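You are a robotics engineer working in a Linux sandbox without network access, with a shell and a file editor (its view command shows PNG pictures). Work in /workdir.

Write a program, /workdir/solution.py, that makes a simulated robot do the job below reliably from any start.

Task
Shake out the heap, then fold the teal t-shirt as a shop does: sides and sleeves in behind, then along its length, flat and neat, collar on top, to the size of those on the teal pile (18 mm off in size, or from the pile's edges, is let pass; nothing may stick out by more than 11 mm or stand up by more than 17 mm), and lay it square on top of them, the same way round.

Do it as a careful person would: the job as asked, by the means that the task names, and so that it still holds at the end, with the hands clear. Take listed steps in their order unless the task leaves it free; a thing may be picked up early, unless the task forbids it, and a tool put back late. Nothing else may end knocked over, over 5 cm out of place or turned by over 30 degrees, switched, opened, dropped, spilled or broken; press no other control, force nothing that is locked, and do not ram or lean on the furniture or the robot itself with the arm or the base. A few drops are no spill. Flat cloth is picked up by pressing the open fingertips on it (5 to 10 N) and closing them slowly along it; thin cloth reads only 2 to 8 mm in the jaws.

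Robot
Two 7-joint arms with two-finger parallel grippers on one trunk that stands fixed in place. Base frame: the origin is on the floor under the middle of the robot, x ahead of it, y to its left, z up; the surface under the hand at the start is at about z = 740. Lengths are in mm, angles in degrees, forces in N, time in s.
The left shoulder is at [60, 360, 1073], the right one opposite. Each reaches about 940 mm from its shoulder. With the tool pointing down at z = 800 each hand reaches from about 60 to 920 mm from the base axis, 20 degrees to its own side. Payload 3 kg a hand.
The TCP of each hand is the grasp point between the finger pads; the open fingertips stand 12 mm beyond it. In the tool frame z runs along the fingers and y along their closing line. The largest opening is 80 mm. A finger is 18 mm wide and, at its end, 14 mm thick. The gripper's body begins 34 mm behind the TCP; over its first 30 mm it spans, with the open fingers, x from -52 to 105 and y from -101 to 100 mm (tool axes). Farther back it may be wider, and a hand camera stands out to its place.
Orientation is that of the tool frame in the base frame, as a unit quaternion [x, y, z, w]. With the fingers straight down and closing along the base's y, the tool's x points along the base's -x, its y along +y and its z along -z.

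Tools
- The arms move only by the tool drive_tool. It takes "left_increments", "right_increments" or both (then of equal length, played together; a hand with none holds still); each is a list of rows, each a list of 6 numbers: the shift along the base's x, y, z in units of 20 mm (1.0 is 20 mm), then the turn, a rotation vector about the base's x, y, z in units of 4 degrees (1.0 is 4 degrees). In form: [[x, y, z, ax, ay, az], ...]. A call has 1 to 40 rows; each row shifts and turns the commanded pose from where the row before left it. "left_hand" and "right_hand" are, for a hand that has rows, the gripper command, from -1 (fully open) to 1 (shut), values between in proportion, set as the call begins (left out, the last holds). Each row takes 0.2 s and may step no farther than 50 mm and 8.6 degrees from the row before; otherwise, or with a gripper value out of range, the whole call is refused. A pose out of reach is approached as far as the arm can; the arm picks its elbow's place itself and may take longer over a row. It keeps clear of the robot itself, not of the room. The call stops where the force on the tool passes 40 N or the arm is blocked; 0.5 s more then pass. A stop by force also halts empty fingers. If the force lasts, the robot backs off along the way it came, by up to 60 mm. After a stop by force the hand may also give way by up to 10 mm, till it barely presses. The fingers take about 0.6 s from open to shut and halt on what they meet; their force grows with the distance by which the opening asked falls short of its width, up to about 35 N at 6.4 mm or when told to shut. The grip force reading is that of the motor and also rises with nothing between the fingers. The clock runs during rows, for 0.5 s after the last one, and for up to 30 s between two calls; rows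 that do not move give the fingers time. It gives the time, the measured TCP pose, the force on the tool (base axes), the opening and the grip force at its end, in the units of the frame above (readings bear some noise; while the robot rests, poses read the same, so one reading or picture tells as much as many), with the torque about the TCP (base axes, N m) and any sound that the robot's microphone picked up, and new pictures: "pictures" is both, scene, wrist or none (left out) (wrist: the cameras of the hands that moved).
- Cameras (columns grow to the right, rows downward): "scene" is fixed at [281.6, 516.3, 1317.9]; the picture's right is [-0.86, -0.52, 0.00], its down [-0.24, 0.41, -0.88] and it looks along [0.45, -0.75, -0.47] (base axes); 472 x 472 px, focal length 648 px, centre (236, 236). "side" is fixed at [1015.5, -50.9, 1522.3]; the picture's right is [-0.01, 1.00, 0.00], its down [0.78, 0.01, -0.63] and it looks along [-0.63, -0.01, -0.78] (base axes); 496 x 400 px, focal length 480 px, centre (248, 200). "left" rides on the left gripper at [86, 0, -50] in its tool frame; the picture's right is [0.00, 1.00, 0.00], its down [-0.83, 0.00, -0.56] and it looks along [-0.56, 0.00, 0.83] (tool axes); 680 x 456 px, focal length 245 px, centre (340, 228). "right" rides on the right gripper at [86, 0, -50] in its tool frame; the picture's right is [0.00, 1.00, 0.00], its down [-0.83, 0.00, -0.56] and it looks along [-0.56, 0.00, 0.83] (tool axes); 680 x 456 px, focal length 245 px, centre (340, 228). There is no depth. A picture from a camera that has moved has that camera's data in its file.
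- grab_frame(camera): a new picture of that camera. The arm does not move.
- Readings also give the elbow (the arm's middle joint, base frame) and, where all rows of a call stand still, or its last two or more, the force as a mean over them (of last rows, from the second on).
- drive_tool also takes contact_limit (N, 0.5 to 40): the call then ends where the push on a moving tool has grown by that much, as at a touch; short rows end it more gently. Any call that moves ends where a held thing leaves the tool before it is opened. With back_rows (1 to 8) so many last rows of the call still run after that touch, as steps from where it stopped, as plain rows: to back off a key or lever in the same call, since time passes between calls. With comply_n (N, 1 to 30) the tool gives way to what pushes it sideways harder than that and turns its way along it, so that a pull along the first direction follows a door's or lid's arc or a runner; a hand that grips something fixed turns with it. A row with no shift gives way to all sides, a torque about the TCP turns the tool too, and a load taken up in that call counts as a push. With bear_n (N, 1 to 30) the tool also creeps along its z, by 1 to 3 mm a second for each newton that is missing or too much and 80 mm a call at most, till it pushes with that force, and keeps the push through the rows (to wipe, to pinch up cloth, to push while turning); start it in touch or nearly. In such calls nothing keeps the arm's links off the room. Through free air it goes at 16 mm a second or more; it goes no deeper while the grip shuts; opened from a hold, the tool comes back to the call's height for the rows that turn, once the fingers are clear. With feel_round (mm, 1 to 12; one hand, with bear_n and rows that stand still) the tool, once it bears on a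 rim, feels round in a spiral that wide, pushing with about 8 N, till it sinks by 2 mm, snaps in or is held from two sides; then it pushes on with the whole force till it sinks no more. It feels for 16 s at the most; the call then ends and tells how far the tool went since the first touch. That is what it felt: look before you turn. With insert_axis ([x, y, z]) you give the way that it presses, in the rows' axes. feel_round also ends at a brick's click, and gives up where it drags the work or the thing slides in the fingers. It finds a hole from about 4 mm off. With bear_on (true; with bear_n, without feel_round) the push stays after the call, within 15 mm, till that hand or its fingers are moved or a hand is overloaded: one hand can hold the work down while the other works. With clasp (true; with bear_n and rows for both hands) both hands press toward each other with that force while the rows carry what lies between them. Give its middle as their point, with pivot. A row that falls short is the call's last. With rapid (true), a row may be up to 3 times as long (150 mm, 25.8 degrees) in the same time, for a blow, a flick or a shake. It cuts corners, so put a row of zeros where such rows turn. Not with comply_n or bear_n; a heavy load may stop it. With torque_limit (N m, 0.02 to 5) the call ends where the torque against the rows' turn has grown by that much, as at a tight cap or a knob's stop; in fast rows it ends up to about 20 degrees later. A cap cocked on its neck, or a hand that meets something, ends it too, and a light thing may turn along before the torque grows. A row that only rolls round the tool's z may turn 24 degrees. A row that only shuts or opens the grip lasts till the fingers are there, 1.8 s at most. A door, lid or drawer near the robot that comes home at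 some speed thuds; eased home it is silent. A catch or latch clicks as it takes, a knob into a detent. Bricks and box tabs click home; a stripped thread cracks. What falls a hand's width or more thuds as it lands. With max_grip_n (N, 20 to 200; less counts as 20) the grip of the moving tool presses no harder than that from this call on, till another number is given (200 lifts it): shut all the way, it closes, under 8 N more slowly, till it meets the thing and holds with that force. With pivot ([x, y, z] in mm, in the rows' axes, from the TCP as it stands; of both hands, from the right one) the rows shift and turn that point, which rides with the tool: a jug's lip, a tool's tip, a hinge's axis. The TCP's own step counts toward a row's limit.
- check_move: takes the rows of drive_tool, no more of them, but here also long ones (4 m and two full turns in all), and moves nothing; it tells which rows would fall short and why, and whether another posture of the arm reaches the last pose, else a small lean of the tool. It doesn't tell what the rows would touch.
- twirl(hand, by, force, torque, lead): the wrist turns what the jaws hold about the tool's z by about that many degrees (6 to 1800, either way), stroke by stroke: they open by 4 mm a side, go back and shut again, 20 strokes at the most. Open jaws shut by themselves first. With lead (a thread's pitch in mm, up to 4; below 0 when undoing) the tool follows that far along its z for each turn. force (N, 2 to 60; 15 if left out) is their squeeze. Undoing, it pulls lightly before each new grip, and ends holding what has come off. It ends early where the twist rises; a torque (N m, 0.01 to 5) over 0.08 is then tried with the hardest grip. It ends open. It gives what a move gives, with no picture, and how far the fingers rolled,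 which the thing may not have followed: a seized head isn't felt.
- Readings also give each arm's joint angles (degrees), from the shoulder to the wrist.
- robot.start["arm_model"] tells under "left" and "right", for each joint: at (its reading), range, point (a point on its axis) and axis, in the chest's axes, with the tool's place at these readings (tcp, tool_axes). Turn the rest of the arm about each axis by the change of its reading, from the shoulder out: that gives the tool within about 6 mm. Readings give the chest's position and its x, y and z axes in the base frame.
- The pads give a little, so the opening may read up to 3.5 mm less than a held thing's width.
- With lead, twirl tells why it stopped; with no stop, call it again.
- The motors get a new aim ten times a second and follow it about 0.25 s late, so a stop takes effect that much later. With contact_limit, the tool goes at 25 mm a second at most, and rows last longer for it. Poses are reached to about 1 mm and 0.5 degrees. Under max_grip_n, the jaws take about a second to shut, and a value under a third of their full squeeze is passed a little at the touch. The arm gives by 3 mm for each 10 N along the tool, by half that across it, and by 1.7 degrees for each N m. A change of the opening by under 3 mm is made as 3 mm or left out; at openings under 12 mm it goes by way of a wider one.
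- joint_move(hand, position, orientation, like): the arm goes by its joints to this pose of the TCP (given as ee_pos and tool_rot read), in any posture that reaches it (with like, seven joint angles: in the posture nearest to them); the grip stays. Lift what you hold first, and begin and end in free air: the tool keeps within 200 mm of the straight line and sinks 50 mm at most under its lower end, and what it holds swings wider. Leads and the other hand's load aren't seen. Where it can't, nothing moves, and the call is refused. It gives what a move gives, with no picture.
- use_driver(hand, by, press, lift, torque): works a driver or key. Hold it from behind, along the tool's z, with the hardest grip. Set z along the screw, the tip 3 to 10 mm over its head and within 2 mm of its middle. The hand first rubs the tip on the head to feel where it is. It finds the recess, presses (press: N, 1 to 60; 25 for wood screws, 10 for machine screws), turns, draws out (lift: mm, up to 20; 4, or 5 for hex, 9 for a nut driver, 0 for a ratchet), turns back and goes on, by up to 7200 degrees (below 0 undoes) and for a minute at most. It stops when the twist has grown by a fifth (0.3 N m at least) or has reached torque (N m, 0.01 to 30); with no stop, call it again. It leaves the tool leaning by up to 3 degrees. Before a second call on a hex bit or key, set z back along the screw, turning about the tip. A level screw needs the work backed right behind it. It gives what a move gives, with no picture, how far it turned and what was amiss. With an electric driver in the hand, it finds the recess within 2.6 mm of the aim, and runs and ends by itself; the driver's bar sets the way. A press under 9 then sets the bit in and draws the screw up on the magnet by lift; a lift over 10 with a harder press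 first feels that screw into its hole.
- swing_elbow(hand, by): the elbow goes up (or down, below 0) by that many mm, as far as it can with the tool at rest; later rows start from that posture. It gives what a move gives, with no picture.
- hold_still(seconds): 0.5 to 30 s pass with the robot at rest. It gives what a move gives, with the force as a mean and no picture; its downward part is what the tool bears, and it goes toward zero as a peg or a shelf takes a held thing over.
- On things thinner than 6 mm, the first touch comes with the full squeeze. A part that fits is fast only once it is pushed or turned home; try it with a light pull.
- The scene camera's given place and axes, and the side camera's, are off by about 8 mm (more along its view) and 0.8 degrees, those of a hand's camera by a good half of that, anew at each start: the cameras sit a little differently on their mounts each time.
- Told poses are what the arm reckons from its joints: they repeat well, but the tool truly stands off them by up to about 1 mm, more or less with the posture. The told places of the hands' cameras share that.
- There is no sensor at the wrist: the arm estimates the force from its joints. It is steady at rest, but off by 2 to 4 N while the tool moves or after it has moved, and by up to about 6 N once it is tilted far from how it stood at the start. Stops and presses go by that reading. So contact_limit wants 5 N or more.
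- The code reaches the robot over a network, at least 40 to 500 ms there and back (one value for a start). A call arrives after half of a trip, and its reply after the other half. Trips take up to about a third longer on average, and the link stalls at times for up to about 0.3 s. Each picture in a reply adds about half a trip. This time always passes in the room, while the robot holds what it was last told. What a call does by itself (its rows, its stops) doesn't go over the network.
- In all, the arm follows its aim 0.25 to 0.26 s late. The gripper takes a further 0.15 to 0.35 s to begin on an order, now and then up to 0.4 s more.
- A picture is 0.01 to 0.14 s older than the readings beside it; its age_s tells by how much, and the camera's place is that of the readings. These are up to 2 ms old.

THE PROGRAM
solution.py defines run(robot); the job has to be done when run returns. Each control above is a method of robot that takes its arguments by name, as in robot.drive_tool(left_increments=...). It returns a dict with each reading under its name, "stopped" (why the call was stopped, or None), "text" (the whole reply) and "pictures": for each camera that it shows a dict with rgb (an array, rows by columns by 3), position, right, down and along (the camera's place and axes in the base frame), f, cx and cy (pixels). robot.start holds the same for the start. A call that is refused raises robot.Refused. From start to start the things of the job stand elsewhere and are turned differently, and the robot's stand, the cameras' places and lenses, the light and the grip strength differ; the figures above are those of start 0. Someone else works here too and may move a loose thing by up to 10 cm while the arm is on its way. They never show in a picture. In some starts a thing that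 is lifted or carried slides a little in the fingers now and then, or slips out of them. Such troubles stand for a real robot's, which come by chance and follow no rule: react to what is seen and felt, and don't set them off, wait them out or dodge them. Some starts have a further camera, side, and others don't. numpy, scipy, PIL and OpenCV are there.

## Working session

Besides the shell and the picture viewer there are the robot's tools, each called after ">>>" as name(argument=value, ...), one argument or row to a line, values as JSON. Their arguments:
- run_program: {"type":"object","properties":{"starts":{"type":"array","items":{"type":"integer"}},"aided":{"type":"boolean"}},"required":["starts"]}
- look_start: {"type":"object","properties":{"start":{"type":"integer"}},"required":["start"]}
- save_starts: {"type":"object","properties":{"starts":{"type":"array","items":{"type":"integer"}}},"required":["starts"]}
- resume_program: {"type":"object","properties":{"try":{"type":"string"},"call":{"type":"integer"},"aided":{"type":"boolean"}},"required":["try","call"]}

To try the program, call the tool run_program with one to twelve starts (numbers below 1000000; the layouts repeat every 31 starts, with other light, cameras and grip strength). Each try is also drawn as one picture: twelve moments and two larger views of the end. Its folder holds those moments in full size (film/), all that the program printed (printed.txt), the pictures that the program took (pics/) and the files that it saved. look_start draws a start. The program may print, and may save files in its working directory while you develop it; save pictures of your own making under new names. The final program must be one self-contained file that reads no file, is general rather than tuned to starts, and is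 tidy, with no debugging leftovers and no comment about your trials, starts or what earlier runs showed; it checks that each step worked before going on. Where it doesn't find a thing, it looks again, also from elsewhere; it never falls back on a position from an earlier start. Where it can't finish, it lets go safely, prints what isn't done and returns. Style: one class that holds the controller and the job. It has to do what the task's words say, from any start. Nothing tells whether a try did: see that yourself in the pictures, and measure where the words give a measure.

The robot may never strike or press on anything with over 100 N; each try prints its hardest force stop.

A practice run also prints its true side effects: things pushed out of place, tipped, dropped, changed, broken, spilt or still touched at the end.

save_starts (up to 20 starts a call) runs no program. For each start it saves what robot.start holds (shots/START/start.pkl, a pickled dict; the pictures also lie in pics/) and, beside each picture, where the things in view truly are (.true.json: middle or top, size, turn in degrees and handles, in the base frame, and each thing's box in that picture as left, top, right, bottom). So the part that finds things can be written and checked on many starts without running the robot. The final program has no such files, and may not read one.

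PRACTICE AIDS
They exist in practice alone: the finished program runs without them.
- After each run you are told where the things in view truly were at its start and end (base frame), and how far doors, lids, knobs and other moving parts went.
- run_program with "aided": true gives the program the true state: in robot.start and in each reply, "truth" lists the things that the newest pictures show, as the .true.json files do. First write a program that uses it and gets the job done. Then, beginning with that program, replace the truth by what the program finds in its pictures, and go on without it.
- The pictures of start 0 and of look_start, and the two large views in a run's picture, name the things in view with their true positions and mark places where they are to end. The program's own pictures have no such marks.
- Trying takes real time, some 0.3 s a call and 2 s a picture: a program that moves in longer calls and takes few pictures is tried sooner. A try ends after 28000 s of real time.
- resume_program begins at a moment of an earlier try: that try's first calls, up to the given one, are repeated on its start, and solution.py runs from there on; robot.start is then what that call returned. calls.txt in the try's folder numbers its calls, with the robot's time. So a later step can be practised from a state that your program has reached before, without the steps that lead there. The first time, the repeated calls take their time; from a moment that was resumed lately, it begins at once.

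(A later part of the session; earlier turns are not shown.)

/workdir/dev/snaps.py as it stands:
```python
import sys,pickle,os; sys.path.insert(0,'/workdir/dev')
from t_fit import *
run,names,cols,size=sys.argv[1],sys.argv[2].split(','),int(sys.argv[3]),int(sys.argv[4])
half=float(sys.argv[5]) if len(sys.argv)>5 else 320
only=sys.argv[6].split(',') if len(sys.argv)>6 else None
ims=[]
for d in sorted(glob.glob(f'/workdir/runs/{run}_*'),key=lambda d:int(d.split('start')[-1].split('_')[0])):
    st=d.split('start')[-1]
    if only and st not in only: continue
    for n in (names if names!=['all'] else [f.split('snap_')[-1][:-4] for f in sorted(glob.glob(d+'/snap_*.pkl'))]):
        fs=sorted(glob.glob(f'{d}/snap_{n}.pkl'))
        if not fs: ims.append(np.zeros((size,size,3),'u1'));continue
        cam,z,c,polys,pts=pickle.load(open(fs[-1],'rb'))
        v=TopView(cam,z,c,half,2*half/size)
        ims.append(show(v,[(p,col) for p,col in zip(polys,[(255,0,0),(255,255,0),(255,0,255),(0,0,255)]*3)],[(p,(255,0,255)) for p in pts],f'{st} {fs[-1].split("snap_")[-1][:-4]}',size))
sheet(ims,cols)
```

```bash
cd /workdir; cat dev/log.py dev/exp.py; cat dev/dry.py; grep -v '^#\|^ *!' /tmp/dry_start0/log.txt | head -80
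```

```text
import os, time, builtins, pickle
_log = open('log.txt', 'a')
def log(*a): builtins.print(*a, file=_log, flush=True)
def ints(v): return [int(round(a)) for a in np.ravel(v)]
START = int(os.getcwd().split('start')[-1].split('_')[0])
class Spy:
    def __init__(s, robot):
        s.r = robot; s.start = robot.start; s.Refused = robot.Refused; s.n = 0; s.t = robot.start['time_s']; s.truth = robot.start.get('truth'); s.pics = []
    def __getattr__(s, name):
        def f(**kw):
            t = time.time(); L = getattr(s.r, name)(**kw); s.n += 1
            hs = [h for h in HANDS if h + '_increments' in kw and name == 'drive_tool']
            import inspect
            tag = '/'.join([f.function for f in inspect.stack(0)[1:9] if f.function not in ('drive', 'glide', 'run', '<module>', 'carry', 'travel', 'w', '_run_code', 'follow')][:2])
            if hs:
                log(f"#{s.n} {tag} r{len(kw[hs[0]+'_increments'])} t={L['time_s']} ({L['time_s']-s.t:.1f}/{time.time()-t:.0f})", *[f"{h[0]}:{ints(L[h+'_ee_pos'])} F{ints(L[h+'_contact_force'])} w{L[h+'_width']}" for h in hs])
            else: log(f"#{s.n} {tag} {name}", L['text'][:160] if name == 'check_move' else '')
            s.t = L.get('time_s', s.t)
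            for l in L['text'].split('\n'):
                if not any(l.startswith(a) for a in ('time_s', 'left_', 'right_', 'chest', 'left joints', 'right joints', 'stops so far')) and hs: log('     !', l[:260])
            if L.get('truth'):
                s.truth = L['truth']
                for t in s.truth:
                    if t['name'] == 'teal t-shirt' and kw.get('pictures', 'none') != 'none' and 'survey' not in tag: log('      C', *[ints(p) for p in t['corners']], [int(np.linalg.norm(np.subtract(t['corners'][i][:2], t['corners'][i+1][:2]))) for i in (0, 1)]); log('      T', *[ints(p) for p in t['own_corners']], 'n', ints(t['neck']), t['lies_open'], t['top_z'], {k: v for k, v in t.items() if k not in ('name', 'corners', 'own_corners', 'neck', 'lies_open', 'top_z', 'centre', 'box')} or '')
            return L
        return f
    def shirt(s): return [t for t in s.truth if t['name'] == 'teal t-shirt'][0]
def snap(a, name, polys=(), pts=()):
    v = a.view
    pickle.dump((v.cam, v.z, v.origin + 520, list(polys), list(pts)), open(f'snap_{name}.pkl', 'wb'))
RUN = int(os.path.basename(os.getcwd()).split('_')[0]) if os.path.basename(os.getcwd())[0].isdigit() else int(os.environ.get('RUN', 0))
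def save(a, name):
    pickle.dump({k: v for k, v in a.__dict__.items() if k not in ('robot', 'view', 'read')}, open(f'state_{name}.pkl', 'wb')); log('STATE', name, a.robot.n)
def restore(robot, path, yaws=None):
    a = Dev.__new__(Dev); a.__dict__.update(pickle.load(open('/workdir/runs/' + path, 'rb')))
    a.robot = Spy(robot); a.read = robot.start
    a.aim = {h: a.measured(h, yaws[h] if yaws else a.aim[h][3]) for h in HANDS}
    return a
def tell(a, note='', cam='left'):
    r = a.robot.r.grab_frame(camera=cam); a.robot.n += 1
    for t in r.get('truth', []):
        if t['name'] == 'teal t-shirt':
            c = np.array(t['corners']); o = np.array(t['own_corners'])
            d = unit(a.aim['left'][:2] - a.aim['right'][:2]); mid = (a.aim['left'][:2] + a.aim['right'][:2]) / 2
            log('   @', note, 'across', ints(np.sort((c[:, :2] - mid) @ d)), 'hem', ints((o[:2, :2] - mid) @ d), 'cuffs', ints((o[2:, :2] - mid) @ d), ints(o[:, 2]), 'w', a.read['left_width'], a.read['right_width'])
def widths(a, frame):
    p = local(frame, a.outline); lo = p[:, 0].min(); out = []
    for u in range(15, 235, 25):
        v = p[abs(p[:, 0] - lo - u) < 3, 1]
        out.append(f'{v.min():.0f}/{v.max():.0f}' if len(v) else '-')
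    log('   widths', *out, 'length', int(p[:, 0].max() - lo), 'max', int(np.ptp(p[:, 1])))
def scan(a, name, centre, z=0, hand='left', height=260):
    cams = []
    for d in ((-50, 0), (0, 55), (50, 0), (0, -55)):
        a.glide({hand: a.overhead(hand, np.asarray(centre[:2]) + d, height + z)}, rapid=True, speed=100, rest=2, pictures="wrist")
        cams.append(a.camera(hand))
    pickle.dump((cams, np.asarray(centre[:2]), 740 + z), open(f'scan_{name}.pkl', 'wb'))

_print = print
def print(*a): log('PRINT', *a); _print(*a)
class Dev(ShirtFolder):
    k = 0
    def shot(a, name, polys=(), pts=()):
        a.k += 1; snap(a, f'{a.k:02d}{name}', polys, pts)
    def plan(a):
        super().plan(); log('pile', a.pile, a.pile_size, 'edge', ints(a.edge), 'work', ints(a.work), 'strip', ints(a.strip))
    def see_shirt(a, shape, *x, **k):
        q = super().see_shirt(shape, *x, **k); name = {len(SHIRT): 'flat', len(pattern(99)): 'one', len(pattern(99, 99)): 'two'}[len(shape)]
        if name == 'flat' and k: name = 'diag'
        log('fit', name, round(q, 2), ints(a.frame), a.face_up); a.shot(name, [place(a.frame, shape)], [a.aim['right'][:2]]); save(a, f'{a.k:02d}{name}')
        return q
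    def see_stack(a):
        r = super().see_stack(); widths(a, a.pile); p = local(a.pile, a.outline); log('STACK', ints(p.min(0)), ints(p.max(0)), r)
        t = a.robot.truth
        if t:
            sh = [x for x in t if x['name'] == 'teal t-shirt']; pl = [x for x in t if x['name'].startswith('folded')]
            if sh: log('   TRUE corners', *[ints(local(a.pile, c[:2])) for c in sh[0]['corners']], 'hem', *[ints(local(a.pile, c[:2])) for c in sh[0]['own_corners'][:2]], 'neck', ints(local(a.pile, sh[0]['neck'][:2])), 'top', sh[0]['top_z'] - 781, 'pile', [(ints(x['centre'][:2]), x['yaw']) for x in pl])
        a.shot('stack', [place(a.pile, box(244, 215))]); save(a, f'{a.k:02d}stack')
        return r
def run(robot):
    a = Dev(Spy(robot))
    a.run()
"""Dry run with a fake robot and scripted cloth, to catch plain errors."""
import sys,os,pickle,inspect,numpy as np,cv2
from scipy.spatial.transform import Rotation as R
sys.path.insert(0,'/workdir')
n=int(sys.argv[1]) if len(sys.argv)>1 else 0
os.makedirs(f'/tmp/dry_start{n}',exist_ok=True); os.chdir(f'/tmp/dry_start{n}'); open('log.txt','w')
import solution as S
class Fake:
    class Refused(Exception): pass
    def __init__(s):
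        s.start=pickle.load(open('/workdir/shots/0/start.pkl','rb')); s.r=dict(s.start); s.t=0
        s.w={h:80 for h in S.HANDS}
        rng=np.random.default_rng(0)
        s.base=np.clip(np.array([205,160,105])*(1+0.5*cv2.GaussianBlur(rng.normal(size=(1600,1600)),(0,0),3)[...,None]),0,255).astype('u1')
        s.base[:,:450]=(120,120,125)
        s.set('heap')
    def set(s,k):
        right=False; frame=(660,-90,88) if right else (660,390,-88)
        im=s.base.copy(); px=lambda p:np.round(np.asarray(p)+[0,800]).astype('i4')
        f=np.array(frame,float); pile=np.array([664,-259,5.])
        def draw(f,poly,pr):
            cv2.fillPoly(im,[px(S.place(f,poly))],(60,130,135))
            if pr is not None: cv2.circle(im,tuple(int(a) for a in px(S.place(f,pr))),50,(225,220,215),-1)
        draw(pile,S.box(220,198),(-38,0))
        if k=='heap': draw(np.array([666,30,0.]),[(-90,-60),(60,-90),(100,40),(0,80),(-60,140)],None)
        if k=='line': draw(np.array([600,40,90.]),[(0,0),(100,-50),(450,0),(100,60)],None)
        if k=='diag': draw(np.array([700,-60,120.] if right else [779,262,216.]),np.vstack([S.HALF,[(119,-266),(47,-147),(0,-51)]]),(164,0))
        if k=='flat': draw(f,S.SHIRT,(164,0))
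        if k=='one': draw(f-[95,5,2],(S.pattern(None,99) if right else S.pattern(99)),(164,0))
        if k=='two': draw(f-[95,5,2],S.pattern(99,99),(164,0))
        if k=='packet': draw(np.array([600,270,86.] if right else [580,200,91.]),S.box(230,205),(-40,0))
        if k=='done': draw(pile,S.box(230,205),(-40,0))
        s.im=im
    def pic(s,h):
        Rm=R.from_quat(s.r[h+'_tool_rot']); c=dict(position=np.array(s.r[h+'_ee_pos'])+Rm.apply([86,0,-50]),right=Rm.apply([0,1,0]),down=Rm.apply(S.unit([-.83,0,-.56])),along=Rm.apply(S.unit([-.56,0,.83])),f=245,cx=340,cy=228,age_s=0.05)
        u,v=np.meshgrid(np.arange(680),np.arange(456)); d=S.sight_lines(c,np.c_[u.ravel(),v.ravel()])
        p=c['position']+d*((750-c['position'][2])/np.minimum(d[:,2],-1e-3))[:,None]
        c['rgb']=cv2.remap(s.im,p[:,0].reshape(456,680).astype('f4'),(p[:,1]+800).reshape(456,680).astype('f4'),1); return c
    def drive_tool(s,**k):
        r=s.r=dict(s.r); names=[f.function for f in inspect.stack()]; pics={}; rows=0
        lens={len(k[h+'_increments']) for h in S.HANDS if h+'_increments' in k}; assert len(lens)==1 and 1<=max(lens)<=40,lens
        for h in S.HANDS:
            if h+'_increments' not in k: assert h+'_hand' not in k,'grip without rows'; continue
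            for row in k[h+'_increments']:
                m=3 if k.get('rapid') else 1
                assert np.linalg.norm(row[:3])*20<=50*m and np.linalg.norm(row[3:])*4<=8.6*m,row
                r[h+'_ee_pos']=list(np.array(r[h+'_ee_pos'])+20*np.array(row[:3])); r[h+'_tool_rot']=list((R.from_rotvec(4*np.array(row[3:]),degrees=True)*R.from_quat(r[h+'_tool_rot'])).as_quat())
                if r[h+'_ee_pos'][2]<749: print('LOW',names[2:6],r[h+'_ee_pos'])
            if h+'_hand' in k: r[h+'_width']=max(40*(1-k[h+'_hand']),3.0)
        s.t+=0.2*max(lens)+0.8
        for fn,st in (('lay_diagonal','diag'),('spread','flat'),('fold_near_side','one'),('fold_far_side','two'),('fold_onto_pile','done')):
            if 'let_go' in names and fn in names: s.set(st)
        if 'shake' in names and 'lay_diagonal' in names and ('right_increments' not in k or 'left_increments' not in k): s.set('line')
        if k.get('pictures','none')!='none': pics={h:s.pic(h) for h in S.HANDS if h+'_increments' in k}
        r.update(pictures=pics,stopped=None,text='',time_s=round(s.t,1)); return r
    def grab_frame(s,camera): return dict(s.r,pictures={camera:s.pic(camera)})
    def check_move(s,**k): return dict(text='fine')
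    def hold_still(s,seconds): return dict(s.r,pictures={})
S.run(Fake())
pile [ 661.80867657 -257.82205098    4.94354203] [209.42308931 188.38560731] edge [452, 0, 0] work [675, 378, -90] strip [566, 361, -90]
fit diag 0.6 [782, 261, 216] True
STATE 01diag 21
fit flat 1.0 [660, 390, 272] True
STATE 02flat 31
fit one 1.0 [565, 386, 270] True
STATE 03one 40
fit two 1.0 [565, 385, 270] True
STATE 04two 48
   widths -93/91 -92/91 -93/90 -93/91 -92/90 -93/91 -92/90 -93/91 - length 207 max 184
STACK [-105, -93] [103, 91] None
STATE 05stack 62
   widths -93/91 -92/91 -93/90 -93/91 -92/90 -93/91 -92/90 -93/91 - length 207 max 184
STACK [-105, -93] [103, 91] None
STATE 06stack 66
```

>>> run_program(
  starts=[0,1,2,3,4,5,9,11,12,16,17,18],
  aided=true,
)

```text
start 0: the program ran to its end; ended at 219 s after 99 calls; force stops 1, the hardest at 40 N; side effects: none; picture: runs/029_start0/film.png
truly, at the start (base frame, mm): teal t-shirt middle [666.0, 7.0, 770.0], its own corners (two of the hem, then the upper outer ends) [[593.0, 38.0, 742.0], [651.0, -20.0, 745.0], [642.0, -76.0, 741.0], [625.0, 103.0, 741.0]], the middle of its top edge [761.0, -32.0, 749.0], 18% lying open; folded teal t-shirt middle [652.0, -269.0, 771.0], turned -82.0 degrees; folded teal t-shirt middle [664.0, -259.0, 750.0], turned -85.0 degrees
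truly, at the end (base frame, mm): teal t-shirt middle [578.0, 116.0, 748.0], its own corners (two of the hem, then the upper outer ends) [[748.0, 275.0, 751.0], [490.0, 339.0, 743.0], [692.0, 117.0, 741.0], [673.0, -98.0, 751.0]], the middle of its top edge [507.0, -74.0, 742.0], 53% lying open; folded teal t-shirt middle [652.0, -269.0, 771.0], turned -82.0 degrees; folded teal t-shirt middle [664.0, -259.0, 750.0], turned -85.0 degrees
Starting over: the hands did not hold a sleeve and the hem.
Starting over: the hands did not hold a sleeve and the hem.
Starting over: an arm was stopped on its way.
Starting over: the hands did not hold a sleeve and the hem.
Starting over: the hands did not hold a sleeve and the hem.

start 1: the program ran to its end; ended at 170 s after 67 calls; force stops 1, the hardest at 40 N; side effects: none; picture: runs/029_start1/film.png
truly, at the start (base frame, mm): teal t-shirt middle [431.0, -31.0, 770.0], its own corners (two of the hem, then the upper outer ends) [[354.0, -8.0, 742.0], [419.0, -59.0, 745.0], [416.0, -116.0, 741.0], [379.0, 60.0, 741.0]], the middle of its top edge [529.0, -60.0, 749.0], 18% lying open; folded teal t-shirt middle [476.0, -321.0, 771.0], turned -90.0 degrees; folded teal t-shirt middle [485.0, -317.0, 750.0], turned -92.0 degrees
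truly, at the end (base frame, mm): teal t-shirt middle [474.0, -317.0, 794.0], its own corners (two of the hem, then the upper outer ends) [[592.0, -267.0, 790.0], [572.0, -379.0, 798.0], [526.0, -284.0, 797.0], [513.0, -335.0, 787.0]], the middle of its top edge [596.0, -310.0, 785.0], 28% lying open; folded teal t-shirt middle [476.0, -321.0, 771.0], turned -90.0 degrees; folded teal t-shirt middle [485.0, -317.0, 750.0], turned -92.0 degrees

start 2: the program ran to its end; ended at 248 s after 114 calls; force stops 0; side effects: none; picture: runs/029_start2/film.png
truly, at the start (base frame, mm): teal t-shirt middle [666.0, 5.0, 770.0], its own corners (two of the hem, then the upper outer ends) [[601.0, 53.0, 742.0], [645.0, -17.0, 745.0], [622.0, -70.0, 741.0], [648.0, 109.0, 741.0]], the middle of its top edge [748.0, -54.0, 749.0], 18% lying open; folded teal t-shirt middle [648.0, -283.0, 771.0], turned -81.0 degrees; folded teal t-shirt middle [660.0, -271.0, 750.0], turned -83.0 degrees
truly, at the end (base frame, mm): teal t-shirt middle [572.0, 172.0, 748.0], its own corners (two of the hem, then the upper outer ends) [[759.0, 63.0, 745.0], [489.0, -117.0, 754.0], [747.0, 142.0, 741.0], [544.0, 302.0, 752.0]], the middle of its top edge [564.0, 357.0, 742.0], 52% lying open; folded teal t-shirt middle [648.0, -283.0, 771.0], turned -81.0 degrees; folded teal t-shirt middle [660.0, -271.0, 750.0], turned -83.0 degrees
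Starting over: the hands did not hold a sleeve and the hem.
Starting over: the hands did not hold a sleeve and the hem.
Starting over: the hands did not hold a sleeve and the hem.
Starting over: the shirt does not lie flat.
Starting over: the hands did not hold a sleeve and the hem.

start 3: the program ran to its end; ended at 182 s after 72 calls; force stops 1, the hardest at 40 N; side effects: none; picture: runs/029_start3/film.png
truly, at the start (base frame, mm): teal t-shirt middle [511.0, 6.0, 770.0], its own corners (two of the hem, then the upper outer ends) [[448.0, 56.0, 742.0], [489.0, -15.0, 745.0], [465.0, -67.0, 741.0], [496.0, 110.0, 741.0]], the middle of its top edge [592.0, -56.0, 749.0], 18% lying open; folded teal t-shirt middle [576.0, -276.0, 771.0], turned -83.0 degrees; folded teal t-shirt middle [588.0, -266.0, 750.0], turned -86.0 degrees
truly, at the end (base frame, mm): teal t-shirt middle [572.0, -274.0, 794.0], its own corners (two of the hem, then the upper outer ends) [[687.0, -232.0, 790.0], [692.0, -316.0, 789.0], [605.0, -216.0, 801.0], [593.0, -288.0, 786.0]], the middle of its top edge [691.0, -268.0, 785.0], 26% lying open; folded teal t-shirt middle [576.0, -276.0, 771.0], turned -83.0 degrees; folded teal t-shirt middle [588.0, -266.0, 750.0], turned -86.0 degrees

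start 4: the simulator could not run this start; take another

start 5: the program ran to its end; ended at 170 s after 70 calls; force stops 1, the hardest at 40 N; side effects: none; picture: runs/029_start5/film.png
truly, at the start (base frame, mm): teal t-shirt middle [675.0, -41.0, 770.0], its own corners (two of the hem, then the upper outer ends) [[597.0, -21.0, 742.0], [665.0, -69.0, 745.0], [665.0, -126.0, 741.0], [619.0, 48.0, 741.0]], the middle of its top edge [775.0, -64.0, 749.0], 18% lying open; folded teal t-shirt middle [656.0, -280.0, 771.0], turned -100.0 degrees; folded teal t-shirt middle [665.0, -284.0, 750.0], turned -102.0 degrees
truly, at the end (base frame, mm): teal t-shirt middle [653.0, -274.0, 793.0], its own corners (two of the hem, then the upper outer ends) [[756.0, -283.0, 796.0], [747.0, -333.0, 791.0], [720.0, -265.0, 799.0], [701.0, -311.0, 789.0]], the middle of its top edge [773.0, -290.0, 782.0], 27% lying open; folded teal t-shirt middle [656.0, -280.0, 771.0], turned -100.0 degrees; folded teal t-shirt middle [665.0, -284.0, 750.0], turned -102.0 degrees

start 9: the program ran to its end; ended at 341 s after 148 calls; force stops 4, the hardest at 45 N; side effects: none; picture: runs/029_start9/film.png
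truly, at the start (base frame, mm): teal t-shirt middle [670.0, 53.0, 770.0], its own corners (two of the hem, then the upper outer ends) [[591.0, 41.0, 742.0], [671.0, 22.0, 745.0], [693.0, -30.0, 741.0], [584.0, 113.0, 741.0]], the middle of its top edge [771.0, 70.0, 749.0], 18% lying open; folded teal t-shirt middle [633.0, -215.0, 771.0], turned -91.0 degrees; folded teal t-shirt middle [642.0, -212.0, 750.0], turned -93.0 degrees
truly, at the end (base frame, mm): teal t-shirt middle [523.0, 182.0, 753.0], its own corners (two of the hem, then the upper outer ends) [[457.0, 385.0, 759.0], [682.0, 246.0, 750.0], [442.0, -59.0, 752.0], [602.0, 182.0, 753.0]], the middle of its top edge [542.0, 25.0, 742.0], 38% lying open; folded teal t-shirt middle [633.0, -215.0, 771.0], turned -91.0 degrees; folded teal t-shirt middle [642.0, -212.0, 750.0], turned -93.0 degrees
Starting over: an arm was stopped on its way.
Starting over: the shirt did not fall open.
Starting over: the hands did not hold a sleeve and the hem.
Starting over: the hands did not hold a sleeve and the hem.
Starting over: the hands did not hold a sleeve and the hem.

start 11: the program ran to its end; ended at 189 s after 67 calls; force stops 0; side effects: none; picture: runs/029_start11/film.png
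truly, at the start (base frame, mm): teal t-shirt middle [660.0, 63.0, 770.0], its own corners (two of the hem, then the upper outer ends) [[579.0, 69.0, 742.0], [654.0, 33.0, 745.0], [664.0, -23.0, 741.0], [588.0, 141.0, 741.0]], the middle of its top edge [761.0, 58.0, 749.0], 18% lying open; folded teal t-shirt middle [680.0, -226.0, 771.0], turned -80.0 degrees; folded teal t-shirt middle [692.0, -214.0, 750.0], turned -83.0 degrees
truly, at the end (base frame, mm): teal t-shirt middle [678.0, -234.0, 793.0], its own corners (two of the hem, then the upper outer ends) [[791.0, -172.0, 783.0], [787.0, -257.0, 791.0], [726.0, -209.0, 797.0], [727.0, -241.0, 791.0]], the middle of its top edge [797.0, -218.0, 783.0], 28% lying open; folded teal t-shirt middle [680.0, -226.0, 771.0], turned -80.0 degrees; folded teal t-shirt middle [692.0, -214.0, 750.0], turned -83.0 degrees

start 12: the program ran to its end; ended at 190 s after 66 calls; force stops 0; side effects: none; picture: runs/029_start12/film.png
truly, at the start (base frame, mm): teal t-shirt middle [683.0, -41.0, 770.0], its own corners (two of the hem, then the upper outer ends) [[614.0, 1.0, 742.0], [663.0, -66.0, 745.0], [646.0, -120.0, 741.0], [655.0, 60.0, 741.0]], the middle of its top edge [770.0, -94.0, 749.0], 18% lying open; folded teal t-shirt middle [612.0, -330.0, 771.0], turned -83.0 degrees; folded teal t-shirt middle [624.0, -320.0, 750.0], turned -86.0 degrees
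truly, at the end (base frame, mm): teal t-shirt middle [607.0, -332.0, 793.0], its own corners (two of the hem, then the upper outer ends) [[702.0, -289.0, 800.0], [729.0, -388.0, 791.0], [636.0, -305.0, 802.0], [654.0, -354.0, 790.0]], the middle of its top edge [726.0, -328.0, 786.0], 27% lying open; folded teal t-shirt middle [612.0, -330.0, 771.0], turned -83.0 degrees; folded teal t-shirt middle [624.0, -320.0, 750.0], turned -86.0 degrees

start 16: the program ran to its end; ended at 170 s after 70 calls; force stops 1, the hardest at 40 N; side effects: none; picture: runs/029_start16/film.png
truly, at the start (base frame, mm): teal t-shirt middle [617.0, 8.0, 770.0], its own corners (two of the hem, then the upper outer ends) [[539.0, 27.0, 742.0], [607.0, -21.0, 745.0], [607.0, -77.0, 741.0], [560.0, 96.0, 741.0]], the middle of its top edge [717.0, -14.0, 749.0], 18% lying open; folded teal t-shirt middle [621.0, -215.0, 771.0], turned -93.0 degrees; folded teal t-shirt middle [630.0, -215.0, 750.0], turned -96.0 degrees
truly, at the end (base frame, mm): teal t-shirt middle [619.0, -213.0, 795.0], its own corners (two of the hem, then the upper outer ends) [[735.0, -221.0, 792.0], [725.0, -248.0, 792.0], [661.0, -169.0, 803.0], [636.0, -221.0, 794.0]], the middle of its top edge [738.0, -241.0, 790.0], 26% lying open; folded teal t-shirt middle [621.0, -215.0, 771.0], turned -93.0 degrees; folded teal t-shirt middle [630.0, -215.0, 750.0], turned -96.0 degrees

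start 17: the program ran to its end; ended at 157 s after 66 calls; force stops 0; side effects: none; picture: runs/029_start17/film.png
truly, at the start (base frame, mm): teal t-shirt middle [645.0, 54.0, 770.0], its own corners (two of the hem, then the upper outer ends) [[571.0, 85.0, 742.0], [630.0, 27.0, 745.0], [621.0, -29.0, 741.0], [604.0, 150.0, 741.0]], the middle of its top edge [740.0, 15.0, 749.0], 18% lying open; folded teal t-shirt middle [679.0, -209.0, 771.0], turned -93.0 degrees; folded teal t-shirt middle [689.0, -209.0, 750.0], turned -96.0 degrees
truly, at the end (base frame, mm): teal t-shirt middle [676.0, -208.0, 794.0], its own corners (two of the hem, then the upper outer ends) [[790.0, -192.0, 797.0], [784.0, -262.0, 795.0], [725.0, -209.0, 795.0], [716.0, -238.0, 786.0]], the middle of its top edge [797.0, -221.0, 795.0], 28% lying open; folded teal t-shirt middle [680.0, -209.0, 771.0], turned -93.0 degrees; folded teal t-shirt middle [689.0, -209.0, 750.0], turned -96.0 degrees

start 18: the program ran to its end; ended at 329 s after 146 calls; force stops 3, the hardest at 40 N; side effects: none; picture: runs/029_start18/film.png
truly, at the start (base frame, mm): teal t-shirt middle [594.0, 110.0, 770.0], its own corners (two of the hem, then the upper outer ends) [[517.0, 134.0, 742.0], [582.0, 82.0, 745.0], [579.0, 25.0, 741.0], [543.0, 202.0, 741.0]], the middle of its top edge [692.0, 81.0, 749.0], 18% lying open; folded teal t-shirt middle [572.0, -134.0, 771.0], turned -91.0 degrees; folded teal t-shirt middle [581.0, -131.0, 750.0], turned -93.0 degrees
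truly, at the end (base frame, mm): teal t-shirt middle [543.0, 279.0, 746.0], its own corners (two of the hem, then the upper outer ends) [[757.0, 478.0, 742.0], [764.0, 131.0, 747.0], [453.0, 23.0, 743.0], [455.0, 521.0, 749.0]], the middle of its top edge [383.0, 262.0, 742.0], 79% lying open; folded teal t-shirt middle [572.0, -134.0, 771.0], turned -91.0 degrees; folded teal t-shirt middle [581.0, -131.0, 750.0], turned -93.0 degrees
Starting over: it found no way there; nothing moved.
Starting over: the hands did not hold a sleeve and the hem.
Starting over: the hands did not hold a sleeve and the hem.
Starting over: the hands did not hold a sleeve and the hem.
Starting over: the hands did not hold a sleeve and the hem.
```

```bash
cd /workdir; for s in 0 2 9 18; do echo "=== $s"; grep -v '^#\|^      [CT]\|STATE' runs/029_start$s/log.txt | cut -c1-260; done; python3 dev/snaps.py 029 all 6 330 480 0,2,9,18
```

```text
=== 0
pile [ 651.2790664  -270.38631162    6.10699861] [221.59617062 199.42557611] edge [450, 0, 0] work [675, 374, -90] strip [562, 357, -90]
fit diag 0.3 [247, 339, 321] True
PRINT Starting over: the hands did not hold a sleeve and the hem.
fit diag 0.23 [505, -79, 113] False
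PRINT Starting over: the hands did not hold a sleeve and the hem.
     ! stopped in row 1 (left hand): the force on the tool passed its limit at 40 N (the readings are from after the stop); the commanded pose is now the measured one
     ! left hand out of reach, approached as far as the arm can: row 15 (row 15: joint 1, 7 at its end (1 is at the shoulder); short by 36.0 mm and 2.0 degrees)
PRINT Starting over: an arm was stopped on its way.
fit diag 0.39 [722, 351, 224] True
PRINT Starting over: the hands did not hold a sleeve and the hem.
fit diag 0.3 [399, -101, 65] False
PRINT Starting over: the hands did not hold a sleeve and the hem.
=== 2
pile [ 648.20690969 -283.77083527    7.75195132] [223.00555562 200.48508499] edge [450, 0, 0] work [675, 364, -90] strip [562, 348, -90]
fit diag 0.5 [335, 131, 8] False
PRINT Starting over: the hands did not hold a sleeve and the hem.
fit diag 0.39 [706, 241, 212] False
PRINT Starting over: the hands did not hold a sleeve and the hem.
fit diag 0.33 [676, 8, 141] True
PRINT Starting over: the hands did not hold a sleeve and the hem.
fit diag 0.47 [697, 329, 225] False
fit flat 0.36 [675, 336, 271] False
PRINT Starting over: the shirt does not lie flat.
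fit diag 0.31 [387, 392, 303] False
PRINT Starting over: the hands did not hold a sleeve and the hem.
=== 9
pile [ 631.28895248 -215.53166069  357.64810055] [221.59398742 196.99240596] edge [402, 0, 0] work [675, 420, -90] strip [514, 403, -90]
     ! stopped in row 1 (left hand): the force on the tool passed its limit at 40 N (the readings are from after the stop); the commanded pose is now the measured one
fit diag 0.54 [736, 358, 219] True
fit flat 0.6 [653, 415, 274] True
fit one 0.97 [518, 403, 270] True
fit two 0.95 [516, 399, 270] True
     ! left hand out of reach, approached as far as the arm can: row 15 (row 15: the arm would meet the other arm; short by 11.0 mm and 6.0 degrees)
     ! left hand out of reach, approached as far as the arm can: row 12 (row 12: the arm would meet the other arm; short by 7.0 mm and 4.0 degrees)
     ! left hand out of reach, approached as far as the arm can: row 1 (row 1: the arm would meet the other arm; short by 7.0 mm and 4.0 degrees)
     ! stopped in row 1 (left hand): the arm was blocked (arm near the other arm); the commanded pose is now the measured one
PRINT Starting over: an arm was stopped on its way.
     ! stopped in row 3 (left hand): the force on the tool passed its limit at 45 N (the readings are from after the stop) (hand on the other arm); the commanded pose is now the measured one
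     ! stopped in row 3 (left hand): the force on the tool passed its limit at 40 N (the readings are from after the stop); the commanded pose is now the measured one
PRINT Starting over: the shirt did not fall open.
     ! stopped in row 1 (left hand): the force on the tool passed its limit at 40 N (the readings are from after the stop); the commanded pose is now the measured one
     ! right hand out of reach, approached as far as the arm can: row 2 (row 2: joint 1 at its end (1 is at the shoulder); short by 29.0 mm and 12.0 degrees)
     ! right hand out of reach, approached as far as the arm can: row 1 (row 1: joint 1 at its end (1 is at the shoulder); short by 41.0 mm and 17.0 degrees)
     ! right hand out of reach, approached as far as the arm can: row 1 (row 1: joint 1 at its end (1 is at the shoulder); short by 41.0 mm and 17.0 degrees)
fit diag 0.3 [887, 207, 185] True
PRINT Starting over: the hands did not hold a sleeve and the hem.
fit diag 0.37 [397, 455, 289] True
PRINT Starting over: the hands did not hold a sleeve and the hem.
fit diag 0.24 [228, 30, 44] False
PRINT Starting over: the hands did not hold a sleeve and the hem.
=== 18
pile [ 571.92825292 -136.66886159   -2.58756651] [224.95934537 197.37791106] edge [348, 0, 0] work [632, 500, -90] strip [471, 483, -90]
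     ! stopped in row 1 (left hand): the force on the tool passed its limit at 40 N (the readings are from after the stop); the commanded pose is now the measured one
fit diag 0.53 [716, 459, 220] True
fit flat 0.71 [613, 506, 272] True
fit one 0.99 [475, 483, 270] True
fit two 0.99 [476, 479, 270] True
     ! right hand out of reach, approached as far as the arm can: row 8 (row 8: the arm would meet the other arm; short by 71.0 mm and 5.0 degrees)
     ! right hand out of reach, approached as far as the arm can: row 1 (row 1: the arm would meet the other arm; short by 47.0 mm and 3.0 degrees)
     ! right hand out of reach, approached as far as the arm can: row 1 (row 1: the arm would meet the other arm; short by 47.0 mm and 4.0 degrees)
PRINT Starting over: it found no way there; nothing moved.
     ! left hand out of reach, approached as far as the arm can: row 1 (row 1: the arm would meet the other arm; short by 30.0 mm and 6.0 degrees)
fit diag 0.25 [319, 508, 303] False
PRINT Starting over: the hands did not hold a sleeve and the hem.
     ! stopped in row 1 (right hand): the force on the tool passed its limit at 40 N (the readings are from after the stop); the commanded pose is now the measured one
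fit diag 0.24 [919, 219, 179] False
PRINT Starting over: the hands did not hold a sleeve and the hem.
     ! stopped in row 1 (left hand): the force on the tool passed its limit at 40 N (the readings are from after the stop); the commanded pose is now the measured one
fit diag 0.53 [282, 266, 358] True
PRINT Starting over: the hands did not hold a sleeve and the hem.
fit diag 0.51 [294, 266, 4] False
PRINT Starting over: the hands did not hold a sleeve and the hem.
```

```bash
cd /workdir; for s in 1 3 5 11 12 16 17; do echo "=== $s"; grep -v '^#\|^      [CT]\|STATE' runs/029_start$s/log.txt | cut -c1-260; done; cat dev/snaps.py
```

```text
=== 1
pile [ 477.53038304 -321.29348045   -1.62127066] [227.73435275 202.19992281] edge [248, 0, 0] work [560, 348, -90] strip [471, 348, -90]
     ! stopped in row 1 (left hand): the force on the tool passed its limit at 40 N (the readings are from after the stop); the commanded pose is now the measured one
fit diag 0.55 [712, 307, 220] True
fit flat 0.6 [548, 360, 273] True
fit one 0.95 [476, 353, 270] True
fit two 0.98 [475, 347, 270] True
   widths -97/91 -90/94 -94/98 -96/103 -99/107 -102/112 -105/114 -106/117 -103/111 length 238 max 222
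STACK [-117, -106] [122, 117] None
   TRUE corners [-102, 92] [-105, -94] [97, -107] [93, 119] hem [105, 55] [93, -55] neck [113, 12] top 39.0 pile [([476, -321], -90.0), ([485, -317], -92.0)]
   widths -93/92 -93/97 -94/100 -96/105 -99/108 -102/114 -102/116 -101/118 -99/117 length 244 max 221
STACK [-120, -102] [125, 119] None
   TRUE corners [-112, 93] [-115, -93] [99, -103] [93, 121] hem [113, 58] [96, -55] neck [118, 15] top 33.0 pile [([476, -321], -90.0), ([485, -317], -92.0)]
=== 3
pile [ 573.73641431 -276.35599401    4.45188058] [225.55942871 201.61374845] edge [347, -3, 0] work [636, 366, -90] strip [474, 351, -90]
     ! stopped in row 1 (left hand): the force on the tool passed its limit at 40 N (the readings are from after the stop); the commanded pose is now the measured one
fit diag 0.52 [698, 289, 216] True
fit flat 0.65 [629, 362, 268] True
fit one 1.0 [475, 351, 270] True
fit two 0.94 [479, 349, 270] True
     ! left hand out of reach, approached as far as the arm can: row 2 (row 2: the arm would meet the other arm; short by 31.0 mm and 0.0 degrees)
     ! right hand out of reach, approached as far as the arm can: row 1 (row 1: joint 6, 7 at its end (1 is at the shoulder); short by 7.0 mm and 2.0 degrees)
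     ! right hand out of reach, approached as far as the arm can: row 1 (row 1: joint 6, 7 at its end (1 is at the shoulder); short by 43.0 mm and 17.0 degrees)
   widths -90/95 -92/91 -95/93 -97/96 -98/98 -101/99 -103/100 -101/100 -93/98 length 241 max 203
STACK [-113, -103] [128, 101] None
   TRUE corners [-103, 85] [-104, -84] [102, -100] [103, 101] hem [116, 34] [115, -51] neck [116, -3] top 43.0 pile [([576, -276], -83.0), ([588, -266], -86.0)]
   widths -90/97 -93/97 -96/96 -98/99 -100/100 -102/102 -103/102 -102/103 -99/100 length 245 max 206
STACK [-116, -103] [130, 103] None
   TRUE corners [-100, 95] [-103, -89] [106, -100] [105, 101] hem [116, 35] [115, -49] neck [118, -1] top 33.0 pile [([576, -276], -83.0), ([588, -266], -86.0)]
=== 5
pile [ 654.32921367 -279.27631623  -11.17345032] [222.01689346 200.34048948] edge [450, 0, 0] work [675, 374, -90] strip [562, 357, -90]
     ! stopped in row 1 (left hand): the force on the tool passed its limit at 40 N (the readings are from after the stop); the commanded pose is now the measured one
fit diag 0.55 [762, 298, 216] True
fit flat 0.59 [659, 372, 271] True
fit one 1.0 [565, 355, 271] True
fit two 0.94 [569, 354, 270] True
     ! right hand out of reach, approached as far as the arm can: row 10 (row 10: the arm would meet the other arm; short by 4.0 mm and 0.0 degrees)
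     ! right hand out of reach, approached as far as the arm can: row 5 (row 5: the arm would meet the other arm; short by 19.0 mm and 2.0 degrees)
     ! left hand out of reach, approached as far as the arm can: row 2 (row 2: the arm would meet the other arm; short by 31.0 mm and 0.0 degrees)
     ! right hand out of reach, approached as far as the arm can: row 2 (row 2: the arm would meet the other arm; short by 32.0 mm and 0.0 degrees)
     ! stopped in row 2 (left hand): the arm was blocked (arm near the other arm); the commanded pose is now the measured one
   widths -89/88 -91/91 -95/96 -98/103 -98/108 -99/113 -102/115 -98/117 -93/111 length 239 max 219
STACK [-116, -102] [124, 117] None
   TRUE corners [-101, -87] [106, -90] [95, 122] [-104, 89] hem [95, 15] [102, -36] neck [118, 12] top 43.0 pile [([656, -280], -100.0), ([665, -284], -102.0)]
   widths -83/89 -90/98 -94/100 -97/106 -98/110 -98/114 -97/115 -96/118 -96/118 length 246 max 216
STACK [-122, -98] [125, 118] None
   TRUE corners [-107, -86] [100, -97] [97, 122] [-107, 91] hem [100, 16] [101, -35] neck [118, 12] top 33.0 pile [([656, -280], -100.0), ([665, -284], -102.0)]
=== 11
pile [ 678.28533622 -227.52897685    8.44958973] [218.98737247 196.08110141] edge [402, 0, 0] work [675, 419, -90] strip [514, 402, -90]
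fit diag 0.49 [703, 330, 215] True
fit flat 0.48 [696, 392, 264] True
fit one 0.95 [515, 394, 269] True
fit two 0.99 [516, 392, 270] True
     ! left hand out of reach, approached as far as the arm can: row 12 (row 12: the arm would meet the other arm; short by 8.0 mm and 1.0 degrees)
   widths -102/83 -98/87 -100/91 -103/92 -104/94 -107/98 -109/101 -111/101 -96/90 length 234 max 213
STACK [-113, -112] [122, 101] None
   TRUE corners [-103, 83] [-109, -101] [97, -115] [91, 107] hem [119, 40] [101, -44] neck [115, -7] top 43.0 pile [([680, -226], -80.0), ([692, -214], -83.0)]
   widths -105/82 -106/87 -108/90 -108/92 -109/94 -110/99 -111/100 -113/101 -105/93 length 238 max 214
STACK [-114, -113] [125, 101] None
   TRUE corners [-107, 84] [-114, -103] [101, -118] [95, 108] hem [120, 38] [103, -45] neck [119, -8] top 32.0 pile [([680, -226], -80.0), ([692, -214], -83.0)]
=== 12
pile [ 612.7122914  -330.66502909    5.04295926] [221.96833087 201.162533  ] edge [452, 0, 0] work [675, 348, -90] strip [566, 348, -90]
fit diag 0.48 [763, 294, 218] True
fit flat 0.57 [670, 358, 268] True
fit one 1.0 [567, 348, 271] True
fit two 0.96 [569, 348, 271] True
   widths -99/98 -97/96 -98/95 -102/97 -104/98 -106/99 -107/103 -109/104 -97/96 length 235 max 213
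STACK [-113, -109] [123, 104] None
   TRUE corners [-102, 102] [-111, -94] [100, -92] [110, 92] hem [90, 37] [108, -59] neck [113, -10] top 45.0 pile [([612, -330], -83.0), ([624, -320], -86.0)]
   widths -99/97 -101/96 -102/96 -104/98 -106/100 -107/101 -108/105 -107/106 -100/97 length 239 max 214
STACK [-117, -108] [122, 106] None
   TRUE corners [-109, 102] [-116, -97] [101, -91] [106, 95] hem [93, 34] [111, -67] neck [113, -7] top 33.0 pile [([612, -330], -83.0), ([624, -320], -86.0)]
=== 16
pile [ 620.83253831 -215.4056041    -5.06361663] [224.7499942  200.44718038] edge [450, 0, 0] work [675, 427, -90] strip [562, 410, -90]
     ! stopped in row 1 (left hand): the force on the tool passed its limit at 40 N (the readings are from after the stop); the commanded pose is now the measured one
fit diag 0.52 [757, 344, 215] True
fit flat 0.63 [671, 427, 269] True
fit one 0.94 [565, 411, 272] True
fit two 0.93 [565, 410, 271] True
   widths -91/94 -92/91 -96/94 -98/96 -97/96 -98/96 -99/97 -101/97 -101/97 length 250 max 201
STACK [-113, -102] [137, 99] None
   TRUE corners [-107, -87] [107, -102] [103, 97] [-93, 95] hem [114, 6] [101, -24] neck [121, -14] top 47.0 pile [([621, -215], -93.0), ([630, -215], -96.0)]
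   widths -91/96 -92/104 -96/102 -98/99 -98/100 -99/101 -101/99 -103/99 -102/97 length 251 max 207
STACK [-116, -104] [136, 104] None
   TRUE corners [-114, -84] [104, -103] [105, 96] [-94, 102] hem [114, 5] [107, -23] neck [119, -15] top 35.0 pile [([621, -215], -93.0), ([630, -215], -96.0)]
=== 17
pile [ 677.94001812 -209.32931676   -4.42940745] [222.6285055  198.73904443] edge [450, 0, 0] work [675, 431, -90] strip [562, 414, -90]
fit diag 0.52 [764, 375, 218] True
fit flat 0.5 [657, 432, 271] True
fit one 0.98 [565, 413, 270] True
fit two 0.91 [562, 410, 270] True
   widths -89/95 -90/98 -94/97 -97/101 -96/104 -100/106 -104/107 -105/107 -105/106 length 251 max 213
STACK [-118, -106] [134, 107] None
   TRUE corners [-107, -83] [97, -104] [105, 106] [-96, 97] hem [109, 22] [114, -48] neck [119, -6] top 42.0 pile [([679, -209], -93.0), ([689, -209], -96.0)]
   widths -92/101 -91/104 -94/105 -97/107 -99/110 -102/110 -104/111 -105/110 -104/109 length 250 max 217
STACK [-118, -106] [132, 111] None
   TRUE corners [-116, -88] [101, -102] [104, 109] [-110, 93] hem [110, 26] [110, -44] neck [120, -2] top 33.0 pile [([680, -209], -93.0), ([689, -209], -96.0)]
import sys,pickle,os; sys.path.insert(0,'/workdir/dev')
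from t_fit import *
run,names,cols,size=sys.argv[1],sys.argv[2].split(','),int(sys.argv[3]),int(sys.argv[4])
half=float(sys.argv[5]) if len(sys.argv)>5 else 320
only=sys.argv[6].split(',') if len(sys.argv)>6 else None
ims=[]
for d in sorted(glob.glob(f'/workdir/runs/{run}_*'),key=lambda d:int(d.split('start')[-1].split('_')[0])):
    st=d.split('start')[-1]
    if only and st not in only: continue
    for n in (names if names!=['all'] else [f.split('snap_')[-1][:-4] for f in sorted(glob.glob(d+'/snap_*.pkl'))]):
        fs=sorted(glob.glob(f'{d}/snap_{n}.pkl'))
        if not fs: ims.append(np.zeros((size,size,3),'u1'));continue
        cam,z,c,polys,pts=pickle.load(open(fs[-1],'rb'))
        v=TopView(cam,z,c,half,2*half/size)
        ims.append(show(v,[(p,col) for p,col in zip(polys,[(255,0,0),(255,255,0),(255,0,255),(0,0,255)]*3)],[(p,(255,0,255)) for p in pts],f'{st} {fs[-1].split("snap_")[-1][:-4]}',size))
sheet(ims,cols)
```

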